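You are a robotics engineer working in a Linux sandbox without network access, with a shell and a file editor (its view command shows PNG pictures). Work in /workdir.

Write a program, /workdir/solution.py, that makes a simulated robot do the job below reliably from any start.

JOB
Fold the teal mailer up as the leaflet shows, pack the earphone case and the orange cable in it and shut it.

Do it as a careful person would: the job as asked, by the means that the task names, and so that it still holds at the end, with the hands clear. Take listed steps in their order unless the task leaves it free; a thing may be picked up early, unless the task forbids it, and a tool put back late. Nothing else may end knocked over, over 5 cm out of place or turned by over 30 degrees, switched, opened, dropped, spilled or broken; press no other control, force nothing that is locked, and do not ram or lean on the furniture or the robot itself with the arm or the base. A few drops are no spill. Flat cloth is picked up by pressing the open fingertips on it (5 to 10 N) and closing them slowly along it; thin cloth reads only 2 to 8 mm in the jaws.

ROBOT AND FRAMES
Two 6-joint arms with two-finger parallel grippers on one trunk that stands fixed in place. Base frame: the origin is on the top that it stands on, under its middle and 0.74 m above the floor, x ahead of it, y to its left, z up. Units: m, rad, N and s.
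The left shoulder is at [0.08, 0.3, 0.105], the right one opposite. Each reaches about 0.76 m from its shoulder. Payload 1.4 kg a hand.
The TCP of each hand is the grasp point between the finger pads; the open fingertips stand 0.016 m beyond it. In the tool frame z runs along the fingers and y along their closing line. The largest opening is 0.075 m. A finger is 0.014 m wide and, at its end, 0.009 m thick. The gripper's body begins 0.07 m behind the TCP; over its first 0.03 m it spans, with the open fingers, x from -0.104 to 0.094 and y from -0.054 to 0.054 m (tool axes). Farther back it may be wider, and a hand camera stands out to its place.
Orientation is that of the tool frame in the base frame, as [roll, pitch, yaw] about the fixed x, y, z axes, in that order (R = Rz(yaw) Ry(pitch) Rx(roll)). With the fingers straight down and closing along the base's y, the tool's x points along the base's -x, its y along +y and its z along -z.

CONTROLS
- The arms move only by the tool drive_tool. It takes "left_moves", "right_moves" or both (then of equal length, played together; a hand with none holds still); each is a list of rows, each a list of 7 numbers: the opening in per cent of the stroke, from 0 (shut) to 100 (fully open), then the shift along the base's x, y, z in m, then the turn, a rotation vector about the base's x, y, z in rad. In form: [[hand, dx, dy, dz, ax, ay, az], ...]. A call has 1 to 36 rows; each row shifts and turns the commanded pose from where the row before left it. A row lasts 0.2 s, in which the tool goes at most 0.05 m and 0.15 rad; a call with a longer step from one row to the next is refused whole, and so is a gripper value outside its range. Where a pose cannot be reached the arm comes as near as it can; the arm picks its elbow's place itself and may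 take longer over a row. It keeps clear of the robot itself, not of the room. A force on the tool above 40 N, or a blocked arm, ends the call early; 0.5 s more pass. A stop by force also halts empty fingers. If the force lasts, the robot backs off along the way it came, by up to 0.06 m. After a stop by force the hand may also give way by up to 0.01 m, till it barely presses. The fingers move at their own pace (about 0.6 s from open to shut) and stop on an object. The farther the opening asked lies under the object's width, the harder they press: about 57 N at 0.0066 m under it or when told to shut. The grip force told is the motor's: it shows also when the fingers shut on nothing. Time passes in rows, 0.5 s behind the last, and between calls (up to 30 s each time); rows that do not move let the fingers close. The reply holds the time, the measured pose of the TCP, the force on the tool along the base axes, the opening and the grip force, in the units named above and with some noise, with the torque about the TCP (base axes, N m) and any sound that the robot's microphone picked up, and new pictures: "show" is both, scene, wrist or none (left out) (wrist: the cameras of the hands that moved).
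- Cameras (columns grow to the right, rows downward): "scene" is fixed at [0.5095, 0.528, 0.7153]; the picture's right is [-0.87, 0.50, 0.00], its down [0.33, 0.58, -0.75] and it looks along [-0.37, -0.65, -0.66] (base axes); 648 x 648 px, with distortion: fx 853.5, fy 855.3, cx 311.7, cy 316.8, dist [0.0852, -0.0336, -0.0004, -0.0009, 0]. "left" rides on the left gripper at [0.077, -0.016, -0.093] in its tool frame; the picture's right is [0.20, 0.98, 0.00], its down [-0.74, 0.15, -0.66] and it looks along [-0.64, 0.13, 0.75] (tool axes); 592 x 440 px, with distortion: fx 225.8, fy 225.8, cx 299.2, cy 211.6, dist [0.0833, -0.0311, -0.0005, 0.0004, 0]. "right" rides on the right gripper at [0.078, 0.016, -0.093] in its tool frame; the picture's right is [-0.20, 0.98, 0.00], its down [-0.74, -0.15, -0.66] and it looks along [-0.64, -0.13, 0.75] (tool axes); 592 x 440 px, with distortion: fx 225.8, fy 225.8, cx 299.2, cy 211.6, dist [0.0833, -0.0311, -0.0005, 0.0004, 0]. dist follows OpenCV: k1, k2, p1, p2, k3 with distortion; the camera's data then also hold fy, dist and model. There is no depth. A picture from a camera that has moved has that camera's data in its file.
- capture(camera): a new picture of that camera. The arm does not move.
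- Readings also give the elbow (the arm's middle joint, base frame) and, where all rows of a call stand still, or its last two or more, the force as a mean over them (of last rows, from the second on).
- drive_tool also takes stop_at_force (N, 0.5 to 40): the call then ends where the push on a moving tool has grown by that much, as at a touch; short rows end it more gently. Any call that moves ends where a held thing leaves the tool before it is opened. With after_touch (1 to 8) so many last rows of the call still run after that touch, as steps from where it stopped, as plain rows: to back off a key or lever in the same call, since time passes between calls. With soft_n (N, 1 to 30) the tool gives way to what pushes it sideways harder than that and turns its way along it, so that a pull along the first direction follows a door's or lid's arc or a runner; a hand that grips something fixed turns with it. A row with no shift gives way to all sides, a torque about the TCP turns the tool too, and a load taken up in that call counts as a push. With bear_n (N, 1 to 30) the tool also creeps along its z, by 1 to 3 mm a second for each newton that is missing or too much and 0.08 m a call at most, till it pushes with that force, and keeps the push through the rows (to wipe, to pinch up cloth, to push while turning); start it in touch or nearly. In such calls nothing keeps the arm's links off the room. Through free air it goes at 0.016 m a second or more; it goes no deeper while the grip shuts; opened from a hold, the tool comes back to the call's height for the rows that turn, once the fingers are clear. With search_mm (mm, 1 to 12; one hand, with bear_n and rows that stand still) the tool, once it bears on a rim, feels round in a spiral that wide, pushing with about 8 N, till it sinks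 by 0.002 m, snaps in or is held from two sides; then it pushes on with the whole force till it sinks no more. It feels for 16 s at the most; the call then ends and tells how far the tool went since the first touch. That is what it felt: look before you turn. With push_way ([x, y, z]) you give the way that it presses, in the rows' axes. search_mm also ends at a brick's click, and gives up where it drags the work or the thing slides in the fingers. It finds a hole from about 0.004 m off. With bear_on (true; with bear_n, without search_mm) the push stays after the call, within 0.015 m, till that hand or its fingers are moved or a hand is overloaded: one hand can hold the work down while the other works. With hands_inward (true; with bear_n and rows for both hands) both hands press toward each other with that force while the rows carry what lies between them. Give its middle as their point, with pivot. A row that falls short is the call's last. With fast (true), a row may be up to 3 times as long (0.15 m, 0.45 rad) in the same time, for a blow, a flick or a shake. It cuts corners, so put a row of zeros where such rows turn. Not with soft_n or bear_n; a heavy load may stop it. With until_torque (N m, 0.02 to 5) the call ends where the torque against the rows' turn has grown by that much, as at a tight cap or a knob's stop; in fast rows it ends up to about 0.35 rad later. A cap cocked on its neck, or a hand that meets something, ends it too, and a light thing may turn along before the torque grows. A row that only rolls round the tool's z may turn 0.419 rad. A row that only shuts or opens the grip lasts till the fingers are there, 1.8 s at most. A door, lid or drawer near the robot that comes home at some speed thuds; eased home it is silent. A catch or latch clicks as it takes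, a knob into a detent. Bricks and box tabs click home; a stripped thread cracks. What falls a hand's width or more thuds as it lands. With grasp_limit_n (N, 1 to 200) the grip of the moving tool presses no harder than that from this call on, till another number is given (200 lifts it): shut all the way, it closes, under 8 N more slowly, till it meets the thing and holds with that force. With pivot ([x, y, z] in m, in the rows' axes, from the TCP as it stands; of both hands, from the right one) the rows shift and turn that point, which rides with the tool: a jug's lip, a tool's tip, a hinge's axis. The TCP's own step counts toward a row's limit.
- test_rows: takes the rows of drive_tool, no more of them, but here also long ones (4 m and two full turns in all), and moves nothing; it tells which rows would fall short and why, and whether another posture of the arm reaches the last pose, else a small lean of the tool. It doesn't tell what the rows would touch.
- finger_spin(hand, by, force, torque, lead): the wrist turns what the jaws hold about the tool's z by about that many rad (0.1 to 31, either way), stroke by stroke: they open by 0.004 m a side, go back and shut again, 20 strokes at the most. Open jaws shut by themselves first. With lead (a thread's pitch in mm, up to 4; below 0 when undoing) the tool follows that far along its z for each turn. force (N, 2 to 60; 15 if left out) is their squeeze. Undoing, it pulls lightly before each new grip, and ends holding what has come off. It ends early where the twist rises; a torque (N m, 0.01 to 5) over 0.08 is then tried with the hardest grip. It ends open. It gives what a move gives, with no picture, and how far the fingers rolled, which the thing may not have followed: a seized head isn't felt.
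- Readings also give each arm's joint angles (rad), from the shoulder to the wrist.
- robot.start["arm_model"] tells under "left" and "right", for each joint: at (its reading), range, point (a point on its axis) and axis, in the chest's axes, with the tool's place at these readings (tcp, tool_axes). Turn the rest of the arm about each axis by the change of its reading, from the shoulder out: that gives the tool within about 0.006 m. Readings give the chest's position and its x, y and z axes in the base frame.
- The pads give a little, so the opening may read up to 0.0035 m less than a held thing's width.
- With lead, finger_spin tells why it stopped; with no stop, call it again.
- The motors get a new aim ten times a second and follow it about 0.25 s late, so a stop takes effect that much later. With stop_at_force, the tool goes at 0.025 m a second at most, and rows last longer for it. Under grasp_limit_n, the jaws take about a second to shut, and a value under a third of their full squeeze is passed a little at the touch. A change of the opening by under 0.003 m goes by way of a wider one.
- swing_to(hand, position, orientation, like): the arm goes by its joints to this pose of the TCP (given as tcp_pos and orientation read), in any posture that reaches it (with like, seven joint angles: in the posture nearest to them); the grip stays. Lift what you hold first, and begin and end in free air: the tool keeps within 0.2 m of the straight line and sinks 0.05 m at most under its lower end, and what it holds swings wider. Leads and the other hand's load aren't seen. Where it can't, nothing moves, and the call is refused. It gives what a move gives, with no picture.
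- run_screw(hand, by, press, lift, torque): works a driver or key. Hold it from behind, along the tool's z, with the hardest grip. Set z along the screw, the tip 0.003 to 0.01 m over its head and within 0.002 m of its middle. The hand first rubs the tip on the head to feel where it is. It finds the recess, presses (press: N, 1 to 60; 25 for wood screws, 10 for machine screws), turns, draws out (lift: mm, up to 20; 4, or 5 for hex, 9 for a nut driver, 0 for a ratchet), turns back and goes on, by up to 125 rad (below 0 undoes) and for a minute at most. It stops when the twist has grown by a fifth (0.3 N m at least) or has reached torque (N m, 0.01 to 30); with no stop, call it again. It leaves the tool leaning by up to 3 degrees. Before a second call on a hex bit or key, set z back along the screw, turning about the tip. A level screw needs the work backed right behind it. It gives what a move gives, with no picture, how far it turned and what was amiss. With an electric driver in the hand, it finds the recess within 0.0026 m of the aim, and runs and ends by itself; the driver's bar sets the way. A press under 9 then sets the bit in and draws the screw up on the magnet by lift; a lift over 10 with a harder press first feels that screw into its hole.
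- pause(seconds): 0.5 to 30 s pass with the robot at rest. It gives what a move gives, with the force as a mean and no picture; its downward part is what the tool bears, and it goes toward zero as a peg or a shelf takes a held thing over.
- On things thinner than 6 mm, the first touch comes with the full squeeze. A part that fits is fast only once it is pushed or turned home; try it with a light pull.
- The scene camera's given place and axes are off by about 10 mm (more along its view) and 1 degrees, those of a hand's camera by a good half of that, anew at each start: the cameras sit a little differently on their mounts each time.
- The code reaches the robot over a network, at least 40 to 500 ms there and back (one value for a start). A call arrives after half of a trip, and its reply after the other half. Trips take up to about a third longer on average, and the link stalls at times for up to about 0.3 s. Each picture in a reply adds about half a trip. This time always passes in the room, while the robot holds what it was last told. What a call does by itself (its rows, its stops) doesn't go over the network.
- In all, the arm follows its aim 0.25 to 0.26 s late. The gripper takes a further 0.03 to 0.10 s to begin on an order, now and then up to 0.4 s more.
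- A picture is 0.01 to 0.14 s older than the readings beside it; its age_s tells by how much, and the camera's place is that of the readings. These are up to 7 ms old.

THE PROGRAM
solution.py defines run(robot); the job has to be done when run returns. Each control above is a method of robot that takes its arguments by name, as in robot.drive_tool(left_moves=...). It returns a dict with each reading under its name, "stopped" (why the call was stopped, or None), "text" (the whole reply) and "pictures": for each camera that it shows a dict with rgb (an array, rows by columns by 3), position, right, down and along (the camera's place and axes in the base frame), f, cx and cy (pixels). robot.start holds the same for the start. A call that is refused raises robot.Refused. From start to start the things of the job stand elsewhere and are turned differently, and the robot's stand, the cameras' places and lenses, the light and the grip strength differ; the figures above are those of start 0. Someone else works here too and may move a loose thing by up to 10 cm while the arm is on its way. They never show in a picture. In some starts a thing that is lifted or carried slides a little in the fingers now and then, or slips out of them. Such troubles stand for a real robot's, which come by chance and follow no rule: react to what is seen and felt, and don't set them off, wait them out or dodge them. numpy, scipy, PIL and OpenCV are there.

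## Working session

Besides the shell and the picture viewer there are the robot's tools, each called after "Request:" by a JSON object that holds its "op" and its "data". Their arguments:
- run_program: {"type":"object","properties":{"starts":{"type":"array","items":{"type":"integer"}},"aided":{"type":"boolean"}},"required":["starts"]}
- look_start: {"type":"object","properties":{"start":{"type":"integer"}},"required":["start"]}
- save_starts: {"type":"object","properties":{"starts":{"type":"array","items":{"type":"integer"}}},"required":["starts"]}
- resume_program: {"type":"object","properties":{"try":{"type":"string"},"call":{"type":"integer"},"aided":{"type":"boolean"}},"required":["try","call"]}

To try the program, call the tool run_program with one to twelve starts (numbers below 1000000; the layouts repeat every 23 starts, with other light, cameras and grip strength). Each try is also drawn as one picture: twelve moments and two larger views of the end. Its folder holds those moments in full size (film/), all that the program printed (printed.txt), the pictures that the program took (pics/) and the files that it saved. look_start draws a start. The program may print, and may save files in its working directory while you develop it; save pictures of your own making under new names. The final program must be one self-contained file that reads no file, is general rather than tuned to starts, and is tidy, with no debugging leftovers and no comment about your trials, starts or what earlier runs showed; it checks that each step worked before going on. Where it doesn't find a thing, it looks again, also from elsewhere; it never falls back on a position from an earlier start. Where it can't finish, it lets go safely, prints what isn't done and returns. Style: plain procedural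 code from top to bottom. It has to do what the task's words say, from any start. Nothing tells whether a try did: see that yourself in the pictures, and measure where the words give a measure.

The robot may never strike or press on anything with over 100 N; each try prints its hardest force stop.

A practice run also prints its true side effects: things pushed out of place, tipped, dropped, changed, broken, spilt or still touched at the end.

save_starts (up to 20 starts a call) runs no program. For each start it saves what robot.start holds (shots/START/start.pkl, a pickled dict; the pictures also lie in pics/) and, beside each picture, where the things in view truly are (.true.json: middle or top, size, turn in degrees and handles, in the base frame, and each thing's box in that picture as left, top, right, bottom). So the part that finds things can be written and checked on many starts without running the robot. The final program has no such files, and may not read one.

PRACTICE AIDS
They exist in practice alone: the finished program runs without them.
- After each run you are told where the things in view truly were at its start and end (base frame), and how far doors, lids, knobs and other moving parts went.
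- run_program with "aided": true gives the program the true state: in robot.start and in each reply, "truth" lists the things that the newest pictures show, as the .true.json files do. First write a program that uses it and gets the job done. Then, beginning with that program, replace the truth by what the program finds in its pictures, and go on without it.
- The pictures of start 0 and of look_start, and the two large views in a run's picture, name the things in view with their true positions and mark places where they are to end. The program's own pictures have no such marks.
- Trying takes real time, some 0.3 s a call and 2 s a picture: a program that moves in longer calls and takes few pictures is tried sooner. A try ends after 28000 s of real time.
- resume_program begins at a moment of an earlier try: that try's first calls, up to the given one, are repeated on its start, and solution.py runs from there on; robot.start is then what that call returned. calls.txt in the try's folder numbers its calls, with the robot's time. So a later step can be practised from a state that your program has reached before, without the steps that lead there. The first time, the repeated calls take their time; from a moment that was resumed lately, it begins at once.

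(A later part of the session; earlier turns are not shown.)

```bash
cd /workdir; ls; ls dev; wc -l dev/*.py; cat dev/lib.py
```

```text
__pycache__
dev
pics
runs
shots
solution.py
start0
chk.py
col.pkl
col2.pkl
crop.py
dry.py
e1.py
e2.py
e3.py
e4.py
e5.py
e6.py
e7.py
e8.py
e9.py
fitcol.py
fitcol2.py
fitcol3.py
geo.py
geo0.py
lib.py
m.py
mk.sh
p1.py
p2.py
p3.py
p4.py
p5.py
p6.py
p7.py
p8.py
p9.py
pr.sh
rect.py
sheet.py
spheres.pkl
tl.py
top.py
   18 dev/chk.py
    7 dev/crop.py
   49 dev/dry.py
   21 dev/e1.py
   18 dev/e2.py
   17 dev/e3.py
   24 dev/e4.py
   19 dev/e5.py
   35 dev/e6.py
   21 dev/e7.py
   13 dev/e8.py
   19 dev/e9.py
   23 dev/fitcol.py
   39 dev/fitcol2.py
   26 dev/fitcol3.py
   65 dev/geo.py
   17 dev/geo0.py
  421 dev/lib.py
    8 dev/m.py
   15 dev/p1.py
   35 dev/p2.py
   20 dev/p3.py
   60 dev/p4.py
   56 dev/p5.py
  181 dev/p6.py
  218 dev/p7.py
   24 dev/p8.py
  222 dev/p9.py
   18 dev/rect.py
   20 dev/sheet.py
   12 dev/tl.py
   16 dev/top.py
 1757 total
import numpy as np, cv2, pickle
from scipy.spatial.transform import Rotation as Rot
np.set_printoptions(precision=4, suppress=True, linewidth=170)
HANDS = ('left', 'right')
DOWN = np.diag([-1.0, 1.0, -1.0])
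S = {}
LOG = []
SNAPS = {}

def rot(axis, deg):
    a = np.array({'x': [1, 0, 0], 'y': [0, 1, 0], 'z': [0, 0, 1]}[axis] if isinstance(axis, str) else axis, float)
    return Rot.from_rotvec(a / np.linalg.norm(a) * np.radians(deg)).as_matrix()

def pose(h, r=None):
    r = r or S['last']
    return np.array(r[h + '_tcp_pos']), Rot.from_euler('xyz', r[h + '_orientation']).as_matrix()

def begin(robot):
    S.update(robot=robot, last=robot.start, cmd={h: pose(h, robot.start) for h in HANDS},
             grip={h: min(100, robot.start[h + '_gripper_width'] / 0.075 * 100) for h in HANDS}, truth={}, n=0)
    for h in HANDS:
        if S['grip'][h] < 8: S['grip'][h] = 0
    note(robot.start)
    load_arms(robot.start) if 'arm_model' in robot.start else load_arms(ARMS0)
    if 'RESUME' in globals():
        import base64
        S.update(pickle.loads(base64.b64decode(RESUME)))

def snap():
    import copy
    SNAPS[S['n']] = copy.deepcopy({k: v for k, v in S.items() if k not in ('robot', 'last')})

def wait(t):
    S['n'] += 1
    r = note(S['robot'].pause(seconds=t)); snap()
    return r

def note(r):
    if 'left_tcp_pos' in r: S['last'] = r
    t = r.get('truth')
    if t:
        for x in (t['things'] if isinstance(t, dict) else t):
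            S['truth'][x['name'].replace('teal mailer ', '')] = dict(x, n=S['n'])
    LOG.append(r)
    return r

def rows_for(start, way, step, turn):
    """way: list of dict hand -> (p, R, grip[, rows])"""
    out = {h: [] for h in start}
    cur = dict(start)
    for w in way:
        n = w.get('n', 1)
        for h in start:
            if h in w:
                p, R = w[h][0], w[h][1]
                n = max(n, int(np.ceil(np.linalg.norm(p - cur[h][0]) / w.get('step', step) - 1e-6)), int(np.ceil(Rot.from_matrix(R @ cur[h][1].T).magnitude() / turn - 1e-6)))
        for h in start:
            p, R, g = w.get(h, cur[h])
            if g is None: g = cur[h][2]
            d = (np.array(p) - cur[h][0]) / n
            a = Rot.from_matrix(R @ cur[h][1].T).as_rotvec() / n
            out[h] += [[float(g)] + [float(x) for x in d] + [float(x) for x in a]] * n
            cur[h] = (np.array(p, float), R, g)
    return out, cur

def drive(way, step=0.04, turn=0.14, show=None, **kw):
    hs = [h for h in HANDS if any(h in w for w in way)]
    rows, cur = rows_for({h: (*S['cmd'][h], S['grip'][h]) for h in hs}, way, step, turn)
    n = len(rows[hs[0]])
    for i in range(0, n, 36):
        a = {h + '_moves': rows[h][i:i + 36] for h in hs}
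        if show and i + 36 >= n: a['show'] = show
        S['n'] += 1
        r = note(S['robot'].drive_tool(**a, **kw))
        if 'out of reach' in r['text']: print('REACH', [l for l in r['text'].split('\n') if 'out of reach' in l])
        if r['stopped'] or 'out of reach' in r['text']:
            print('STOPPED', r['stopped'])
            for h in hs:
                S['cmd'][h] = pose(h); S['grip'][h] = rows[h][i][0]
            snap()
            return r
    for h in hs:
        S['cmd'][h] = cur[h][:2]; S['grip'][h] = cur[h][2]
    snap()
    return r

def go(h, p, R=None, g=None, **kw):
    return drive([{h: (np.array(p, float), S['cmd'][h][1] if R is None else R, g)}], **kw)

def rep(tag, hs=HANDS):
    r = S['last']
    for h in hs:
        p, R = pose(h)
        print(f"[{S['n']}] {tag} t={r['t']:.1f} {h[0]} p={p*1000} err={np.round((p-S['cmd'][h][0])*1000,1)} rerr={np.round(np.degrees(Rot.from_matrix(R@S['cmd'][h][1].T).as_rotvec()),1)} F={r[h+'_wrist_force']} w={r[h+'_gripper_width']} q={np.round(r[h+'_joint angles'],2)}")

def angles(tag=''):
    T = S['truth']
    m = T.get('teal mailer', {})
    sh = lambda n: ''.join(w[0] for w in n.split())
    print('   ', tag, m.get('centre'), m.get('yaw'), m.get('tilt'), ' '.join(f"{sh(n)}={x['now']:.0f}" for n, x in sorted(T.items()) if 'now' in x and x['n'] == S['n'] and abs(x['now']) >= 0.5))

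def cap(c):
    S['n'] += 1
    r = note(S['robot'].capture(camera=c)); snap()
    return r

def save():
    pickle.dump(LOG, open('log.pkl', 'wb')); pickle.dump(SNAPS, open('snaps.pkl', 'wb'))

JOINTS = (0, 1, 3, 4, 5, 6)

def axis_turn(a, t):
    K = np.array([[0, -a[2], a[1]], [a[2], 0, -a[0]], [-a[1], a[0], 0]])
    return np.eye(3) + np.sin(t) * K + (1 - np.cos(t)) * K @ K

def load_arms(start):
    S['arm'] = {}
    for h in HANDS:
        m = start['arm_model'][h]
        o = np.array(start['chest position'])
        ax = np.array(m['axis'])[list(JOINTS)]
        S['arm'][h] = dict(at=np.array(m['at'])[list(JOINTS)], lim=np.array(m['range'])[list(JOINTS)], pt=np.array(m['point'])[list(JOINTS)] + o,
                           ax=ax / np.linalg.norm(ax, axis=1)[:, None], tcp=np.array(m['tcp']) + o, R=Rot.from_matrix(np.array(m['tool_axes']).T).as_matrix())

def fk(h, q):
    A = S['arm'][h]
    R, t = np.eye(3), np.zeros(3)
    pts, axs = [], []
    for i in range(6):
        pts.append(R @ A['pt'][i] + t); axs.append(R @ A['ax'][i])
        Ri = axis_turn(A['ax'][i], q[i] - A['at'][i])
        t = t + R @ (A['pt'][i] - Ri @ A['pt'][i]); R = R @ Ri
    return R @ A['tcp'] + t, R @ A['R'], np.array(pts), np.array(axs)

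def joints(h, r=None):
    return np.array((r or S['last'])[h + '_joint angles'])[list(JOINTS)]

def ik(h, p, R, q=None):
    A = S['arm'][h]
    if q is None:
        d = np.array(p)[:2] - A['pt'][0, :2] - 0.044 * R[:2, 0] - 0.17 * R[:2, 2]
        az = np.arctan2(d[1], d[0]); s = A['ax'][0, 2]
        q = np.array([az * s, 0.3, 1.5, 1.0, 1.57, 0.0])
    q = np.array(q, float)
    for _ in range(60):
        pp, RR, pts, axs = fk(h, q)
        e = np.r_[p - pp, 0.2 * Rot.from_matrix(R @ RR.T).as_rotvec()]
        if np.linalg.norm(e) < 1e-4: break
        J = np.vstack([np.cross(axs, pp - pts).T, 0.2 * axs.T])
        dq = np.linalg.solve(J.T @ J + 1e-5 * np.eye(6), J.T @ e)
        q += dq * min(1, 0.4 / np.abs(dq).max())
    margin = np.minimum(q - A['lim'][:, 0], A['lim'][:, 1] - q).min()
    return q, (margin if np.linalg.norm(e) < 1e-3 else -9)

def project(cam, P):
    d = np.asarray(P) - cam['position']
    z = d @ cam['along']
    x, y = d @ cam['right'] / z, d @ cam['down'] / z
    k1, k2, p1, p2, k3 = cam['dist']
    r = x * x + y * y
    g = 1 + k1 * r + k2 * r * r + k3 * r ** 3
    return np.stack([cam['f'] * (x * g + 2 * p1 * x * y + p2 * (r + 2 * x * x)) + cam['cx'], cam['fy'] * (y * g + p1 * (r + 2 * y * y) + 2 * p2 * x * y) + cam['cy']], -1)

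ARMS0 = {'arm_model': {'left': {'at': [0.00698, 0.44541, 0.0, 1.33186, 1.37881, 1.56155, 0.00628], 'range': [[-2.58309, 3.01942], [-1.53589, 2.05949], [0.0, 0.0], [0.03491, 3.05433], [-1.53589, 1.53589], [0.03491, 3.10669], [-2.05949, 2.05949]], 'point': [[0.06, 0.3, -0.0409], [0.08, 0.2998, 0.0], [0.08, 0.2998, 0.0], [0.1937, 0.2991, 0.2383], [0.4458, 0.2973, 0.2468], [0.4842, 0.2971, 0.1722], [0.4442, 0.297, 0.1375]], 'axis': [[0.0, 0.0, -1.0], [0.0069, 1.0, 0.0], [0.0, 0.0, 0.0], [0.0069, 1.0, 0.0], [0.0069, 1.0, 0.0], [0.9999, -0.0069, -0.0145], [0.0145, 0.0091, 0.9999]], 'slides': [False, False, False, False, False, False, False], 'tcp': [0.3983, 0.2959, 0.0072], 'tool_axes': [[-0.9999, 0.0007, 0.0145], [0.0005, 1.0, -0.0091], [-0.0145, -0.0091, -0.9999]]}, 'right': {'at': [0.00611, 0.46251, 0.0, 1.28282, 1.42262, 1.56608, 0.00803], 'range': [[-2.58309, 3.01942], [-1.53589, 2.05949], [0.0, 0.0], [0.03491, 3.05433], [-1.53589, 1.53589], [0.03491, 3.10669], [-2.05949, 2.05949]], 'point': [[0.06, -0.3, -0.0409], [0.08, -0.2999, 0.0], [0.08, -0.2999, 0.0], [0.1978, -0.2991, 0.2363], [0.4495, -0.2976, 0.2529], [0.487, -0.2974, 0.1779], [0.4466, -0.2975, 0.1436]], 'axis': [[0.0, 0.0, 1.0], [-0.0062, 1.0, 0.0], [0.0, 0.0, 0.0], [-0.0062, 1.0, 0.0], [-0.0062, 1.0, 0.0], [-0.9996, -0.0062, 0.0262], [-0.0263, 0.0045, -0.9996]], 'slides': [False, False, False, False, False, False, False], 'tcp': [0.3992, -0.2968, 0.0138], 'tool_axes': [[-0.9997, 0.0018, 0.0263], [0.0019, 1.0, 0.0045], [-0.0263, 0.0045, -0.9996]]}}, 'chest position': [-0.0, 0.0002, 0.1051]}

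def ori(yaw=0, out=0, side=0):
    """fingers down, turned by yaw; out leans the tips away from the camera side, side leans them to the left"""
    return rot('z', yaw) @ rot('y', -out) @ rot('x', side) @ DOWN

def quiet():
    import sys
    sys.stdout.flush()
    print(' ' * 3000)

def frame():
    m = S['truth']['teal mailer']
    S['c'] = np.array(m['centre'][:2] + [0.0]); S['a'] = m['yaw'] - 90

def W(u, v, z):
    return S['c'] + rot('z', S['a']) @ np.array([u, v, z]) / 1000

def T(u, v, z, yaw, out=0, side=0, g=0, y=0):
    """fingertip at (u, v, z) mm in the mailer's frame"""
    R = ori(yaw + S['a'], out, side)
    return (W(u, v, z) - R @ np.array([0, y / 1000, 0.018]), R, g)

def tip(h):
    p, R = pose(h)
    return rot('z', -S['a']) @ (p + R[:, 2] * 0.018 - S['c']) * 1000

def rp(tag, hs=HANDS):
    r = S['last']
    print(f"[{S['n']}] {tag}", *[f"{h[0]} tip={np.round(tip(h))} e={np.round(rot('z',-S['a'])@(pose(h)[0]-S['cmd'][h][0])*1000)} w={r[h+'_gripper_width']*1000:.1f}" for h in hs], end='')
    angles()
    for l in r['text'].split('\n'):
        if not l.startswith(('left', 'right', 'chest', 't:', 'pictures', 'truth', 'stops so')): print('      >', l[:150])

def rays(cam, uv):
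    K = np.array([[cam['f'], 0, cam['cx']], [0, cam['fy'], cam['cy']], [0, 0, 1]])
    n = cv2.undistortPoints(np.array(uv, float).reshape(-1, 1, 2), K, np.array(cam['dist'], float)).reshape(-1, 2)
    return n[:, :1] * cam['right'] + n[:, 1:] * cam['down'] + cam['along']

KP = np.array([80.0, 80.0, 80.0, 10.0, 10.0, 10.0])

def loaded(h, pose_, F):
    """the command under which the tool stands at pose_ and pushes with F (mailer frame) at its tip"""
    p, R, g = pose_
    q, m = ik(h, p, R)
    _, _, pts, axs = fk(h, q)
    tau = np.cross(axs, p + 0.018 * R[:, 2] - pts) @ (rot('z', S['a']) @ np.array(F, float))
    p2, R2, _, _ = fk(h, q + tau / KP)
    return p2, R2, g

def aim(zdir, xhint):
    """tool axes from the fingers' direction and a hint for the camera side, both in the mailer's frame"""
    z = np.array(zdir, float); z /= np.linalg.norm(z)
    x = np.array(xhint, float); x -= z * (x @ z); x /= np.linalg.norm(x)
    return rot('z', S['a']) @ np.c_[x, np.cross(z, x), z]

def A(u, v, z, R, g=0, y=0):
    return (W(u, v, z) - R @ np.array([0, y / 1000, 0.018]), R, g)

def qerr(h):
    q = joints(h); qc, _ = ik(h, *S['cmd'][h], q)
    p, R, pts, axs = fk(h, q)
    Jv = np.cross(axs, p + 0.018 * R[:, 2] - pts)
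    w = np.array([.3, .3, .3, 1, 3, 3])
    F = np.linalg.lstsq(Jv * w[:, None], KP * (qc - q) * w, rcond=None)[0]
    return np.round(KP * (qc - q), 2), np.round(rot('z', -S['a']) @ F, 1)

SPH = np.array([[1.0, -0.047, -0.041, 0.075, 0.04], [1.0, -0.012, 0.003, 0.165, 0.035], [1.0, -0.001, 0.002, 0.211, 0.038], [1.0, -0.003, -0.006, 0.252, 0.044], [2.0, -0.016, -0.031, -0.002, 0.033], [2.0, -0.054, 0.001, -0.063, 0.039], [2.0, -0.081, 0.003, -0.065, 0.04], [2.0, -0.069, -0.0, 0.001, 0.037], [3.0, -0.046, -0.003, -0.142, 0.028], [3.0, -0.019, 0.017, -0.099, 0.017], [3.0, -0.04, -0.055, -0.095, 0.008], [3.0, -0.098, -0.029, -0.087, 0.012], [3.0, 0.007, 0.04, -0.1, 0.014], [3.0, -0.076, 0.006, -0.026, 0.011], [3.0, -0.038, 0.012, -0.008, 0.008], [3.0, 0.028, -0.01, -0.121, 0.008], [3.0, 0.091, -0.029, -0.109, 0.008]])

def link_frames(h, q):
    p, R, pts, axs = fk(h, q); s = 1 if h == 'left' else -1
    def F(o, z, y):
        z = z / np.linalg.norm(z); y = y - z * (y @ z); y /= np.linalg.norm(y); return np.c_[np.cross(y, z), y * s, z, o]
    return np.array([F(pts[1], pts[2] - pts[1], axs[1]), F(pts[2], pts[3] - pts[2], axs[1]), F(pts[3], axs[4] * np.sign(axs[4] @ np.cross(axs[1], pts[4] - pts[3])), axs[1]), np.c_[R[:, 0], R[:, 1] * s, R[:, 2], p]])

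def spheres(h, q):
    F = link_frames(h, q)[SPH[:, 0].astype(int)]
    return np.einsum('kij,kj->ki', F[..., :3], SPH[:, 1:4]) + F[..., 3]

def self_gap(q, g=None):
    a, b = spheres('left', q['left']), spheres('right', q['right'])
    d = np.linalg.norm(a[:, None] - b, axis=-1) - SPH[:, 4][:, None] - SPH[:, 4]
    i = np.unravel_index(d.argmin(), d.shape)
    return d.min() - 0.004, 'L%d-R%d' % i

def gap(l, r):
    (ql, ml), (qr, mr) = ik('left', *l[:2]), ik('right', *r[:2])
    g = self_gap({'left': ql, 'right': qr})
    return round(g[0] * 1000), g[1], round(ml, 2), round(mr, 2)

def blank_panels():
    """name -> (parent, hinge point, hinge axis, outline), flat, in mm; l is the +v side"""
    box = lambda u0, u1, v0, v1: [(u0, v0), (u1, v0), (u1, v1), (u0, v1)]
    P = {'base': (None, (0, 0), (0, 1), box(-56.5, 56.5, -93.3, 93.3)),
         'F': ('base', (56.5, 0), (0, -1), [(56.5, -90), (118.7, -90), (118.7, -11), (111, -8), (108, 0), (111, 8), (118.7, 11), (118.7, 90), (56.5, 90)]),
         'B': ('base', (-56.5, 0), (0, 1), box(-119.2, -56.5, -90, 90)),
         'L': ('B', (-119.2, 0), (0, 1), box(-229.1, -119.2, -82, 82)),
         'T': ('L', (-229.1, 0), (0, 1), [(-229.1, -77), (-229.1, 77), (-268, 76), (-280, 71), (-285, 58), (-285, -58), (-280, -71), (-268, -76)])}
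    for n, s in (('l', 1), ('r', -1)):
        m = lambda pts, k=1: [(k * u, s * v) for u, v in pts]
        ear = [(58.5, 90), (116, 90), (114.5, 118), (101, 142), (62.5, 142), (58.5, 138)]
        P['EF' + n] = ('F', (0, s * 90), (s, 0), m(ear))
        P['EB' + n] = ('B', (0, s * 90), (s, 0), m(ear, -1))
        P['O' + n] = ('base', (0, s * 93.3), (s, 0), m(box(-57, 57, 93.3, 156.3)))
        P['C' + n] = ('O' + n, (0, s * 156.3), (s, 0), m(box(-53.5, 53.5, 156.3, 163.2)))
        P['I' + n] = ('C' + n, (0, s * 163.2), (s, 0), m([(-53, 163.2), (53, 163.2), (50, 224), (-50, 224)]))
        P['W' + n] = ('L', (0, s * 82), (s, 0), m([(-121, 82), (-124, 95), (-131, 108), (-146, 123), (-168, 135), (-203, 135), (-222, 82)]))
    return P

PANELS = blank_panels()

def fold(ang):
    """name -> (R, t) that carry flat points (mm) to their folded place"""
    out = {}
    for n, (par, o, ax, _) in PANELS.items():
        R0, t0 = out[par] if par else (np.eye(3), np.zeros(3))
        o = np.array([*o, 1.5]); R = axis_turn(np.array([*ax, 0.0]), np.radians(ang.get(n, 0)))
        out[n] = (R0 @ R, t0 + R0 @ (o - R @ o))
    return out

NAMES = {'front wall': 'F', 'back wall': 'B', 'lid': 'L', 'tuck flap': 'T'}
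for _a, _n in (('right', 'l'), ('left', 'r')):
    NAMES.update({f'{_a} front ear': 'EF' + _n, f'{_a} back ear': 'EB' + _n, f'{_a} outer wall': 'O' + _n, f'{_a} wall top': 'C' + _n, f'{_a} inner wall': 'I' + _n, f'{_a} lid wing': 'W' + _n})

def angles(tag=''):
    T = S['truth']
    m = T.get('teal mailer', {})
    print('  ', np.round(np.array(m.get('centre')) * 1000).astype(int).tolist(), m.get('yaw'), m.get('tilt'), ' '.join(f"{NAMES.get(n, n)}={x['now']:.0f}" for n, x in sorted(T.items(), key=lambda k: NAMES.get(k[0], k[0])) if 'now' in x and x['n'] == S['n'] and abs(x['now']) >= 1.5))

def frame():
    if 'DRY' in globals() and S['n']: return
    m = S['truth']['teal mailer']
    S['c'] = np.array(m['centre'][:2] + [0.0]); S['a'] = m['yaw'] - 90

def rp(tag, hs=HANDS):
    r = S['last']
    I = lambda x: ','.join(str(int(round(k))) for k in x)
    print(f"[{S['n']}] {tag}", *[f"{h[0]}({I(tip(h))}) e({I(rot('z',-S['a'])@(pose(h)[0]-S['cmd'][h][0])*1000)}) w{r[h+'_gripper_width']*1000:.0f}" for h in hs], end='')
    angles()
    for l in r['text'].split('\n'):
        if l and not l.startswith(('left', 'right', 'chest', 't:', 'pictures', 'truth', 'stops so')): print('      >', l[:150])

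def hold(h, P, force=18, up=25):
    """P(z) is the pose with the fingertips at height z"""
    drive([{h: P(up)}, {h: P(2), 'step': 0.008}, {h: loaded(h, P(2), [0, 0, -force]), 'step': 0.008}])

def unhold(h, P, up=40):
    drive([{h: P(4), 'step': 0.015}, {h: P(up)}])

def arc(hinge, sign, r, deg, off=0):
    """a point r along a panel that stands at deg, off behind its outer face; sign is the way it lies when flat"""
    c, s = np.cos(np.radians(deg)), np.sin(np.radians(deg))
    return hinge + sign * (r * c + off * s), 1.5 + r * s - off * c

def lean(az, tilt, yaw):
    """hand at yaw, then leaned by tilt so that its back goes toward azimuth az (mailer frame)"""
    return rot('z', S['a']) @ rot([-np.sin(np.radians(az)), np.cos(np.radians(az)), 0], tilt) @ rot('z', yaw) @ DOWN

def push_arc(hinge, sign, v, r, deg, off, R, k=0.55, g=0, y=0, fmax=None):
    """the command that holds a wall at deg with the fingertip"""
    u, z = arc(hinge, sign, r, deg, off)
    f = k * np.radians(0.46 * deg + 5) / (r / 1000) * min(1, deg / 20)
    if fmax is not None: f = fmax
    c, s = np.cos(np.radians(deg)), np.sin(np.radians(deg))
    return A(u, v, z, R, g, y), [-sign * s * f, 0, c * f]

def M(s, u, v, z, az, tilt, yaw, g=0, y=0):
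    """a pose given for the left side, mirrored where s is -1"""
    return A(u, s * v, z, lean(s * az, tilt, s * yaw), g, s * y)

def wall_force(sign, deg, r, k=0.5, bias=0.0):
    f = k * np.radians(0.46 * deg + 5) / (r / 1000) * min(1, deg / 20)
    c, s = np.cos(np.radians(deg)), np.sin(np.radians(deg))
    return f * (np.array([-sign * s, 0, c]) - bias * np.array([sign * c, 0, s]))

def on(panel, ang, u, v, off=0):
    """the place (mailer frame, mm) of a flat point, off under the panel's outer face, and the panel's inner normal"""
    R, t = fold(ang)[panel]
    return R @ np.array([u, v, -off]) + t, R[:, 2]

def spring(k, deg, r):
    return k * np.radians(0.46 * deg + 5) / (r / 1000) * min(1, max(deg, 0) / 20)

def hand(s):
    return 'left' if s > 0 else 'right'

def push(s, P, F):
    return {hand(s): loaded(hand(s), P, np.array(F) * [1, s, 1])}

def D(s, p, zdir, xhint, g=0, y=0):
    m = np.array([1, s, 1])
    return A(*(np.array(p) * m), aim(np.array(zdir) * m, np.array(xhint) * m), g, s * y)

def rolled(s, P, deg):
    """the pose P after the box has been tipped about the base's edge on side s, the other side going up"""
    o = W(0, s * 94.5, 0); R = rot(rot('z', S['a'])[:, 0], -s * deg)
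    return o + R @ (P[0] - o), R @ P[1], P[2]

def drive(way, step=0.04, turn=0.14, show=None, **kw):
    want = {h: (*S['cmd'][h], S['grip'][h]) for h in HANDS}
    plan = []
    for w in way:
        hs = [h for h in HANDS if h in w]
        rows, cur = rows_for({h: want[h] for h in HANDS}, [w], step, turn)
        for i in range(len(rows['left'])):
            for h in hs:
                r = rows[h][i]; want[h] = (want[h][0] + r[1:4], Rot.from_rotvec(r[4:]).as_matrix() @ want[h][1], r[0])
            plan.append(dict(want))
    moved = [h for h in HANDS if any(h in w for w in way)]
    S['heard'] = ''; tries = 0
    while plan:
        rows = {h: [] for h in moved}; cur = {h: (*S['cmd'][h], S['grip'][h]) for h in moved}; ends = []
        for w in plan:
            more, new = rows_for(cur, [w], 0.045 if ends else 0.015, 0.145)
            if len(rows[moved[0]]) + len(more[moved[0]]) > 36: break
            for h in moved: rows[h] += more[h]
            cur = new; ends.append(len(rows[moved[0]]))
        a = {h + '_moves': rows[h] for h in moved}
        if show and len(ends) == len(plan): a['show'] = show
        S['n'] += 1
        r = note(S['robot'].drive_tool(**a, **kw))
        S['heard'] += r.get('heard') or ''
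        if 'out of reach' in r['text']: print('REACH', [l for l in r['text'].split('\n') if 'out of reach' in l])
        if r['stopped'] or 'out of reach' in r['text']:
            print('STOPPED', r['stopped'])
            for h in (HANDS if r['stopped'] else moved): S['cmd'][h] = pose(h)
            tries += 1
            if r['stopped'] and 'held thing' in r['stopped'] and tries < 5:
                row = int(r['stopped'].split('row ')[1].split()[0])
                plan = plan[min(np.searchsorted(ends, row), len(plan) - 1):]; moved = list(HANDS)
                snap(); continue
            for h in moved: S['grip'][h] = rows[h][0][0]
            snap()
            return r
        for h in moved:
            S['cmd'][h] = cur[h][:2]; S['grip'][h] = cur[h][2]
        plan = plan[len(ends):]
        snap()
    return r

def true_angles(things):
    out = {}; by = {NAMES.get(x['name'].replace('teal mailer ', ''), x['name']): x for x in things}
    for n, x in by.items():
        if 'now' in x: out[n] = x['now']
    m = by.get('teal mailer')
    for w in 'FB':
        for e in (f'E{w}l', f'E{w}r'):
            if w not in out and e in by and m:
                d = rot('z', 90 - m['yaw']) @ (np.array(by[e]['pivot']) - m['centre'])
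                a = rot('z', 90 - m['yaw']) @ by[e]['axis']; a = a * np.sign(a[2])
                out[w] = np.degrees(np.arctan2(a[2], a[0] * (1 if w == 'F' else -1)))
    return out

def angles(tag=''):
    T = S['truth']
    m = T.get('teal mailer', {})
    a = true_angles([x for x in T.values() if x['n'] == S['n']])
    print('  ', np.round(np.array(m.get('centre')) * 1000).astype(int).tolist(), m.get('yaw'), m.get('tilt'), ' '.join(f"{n}={x:.0f}" for n, x in sorted(a.items()) if abs(x) >= 1.5))
```

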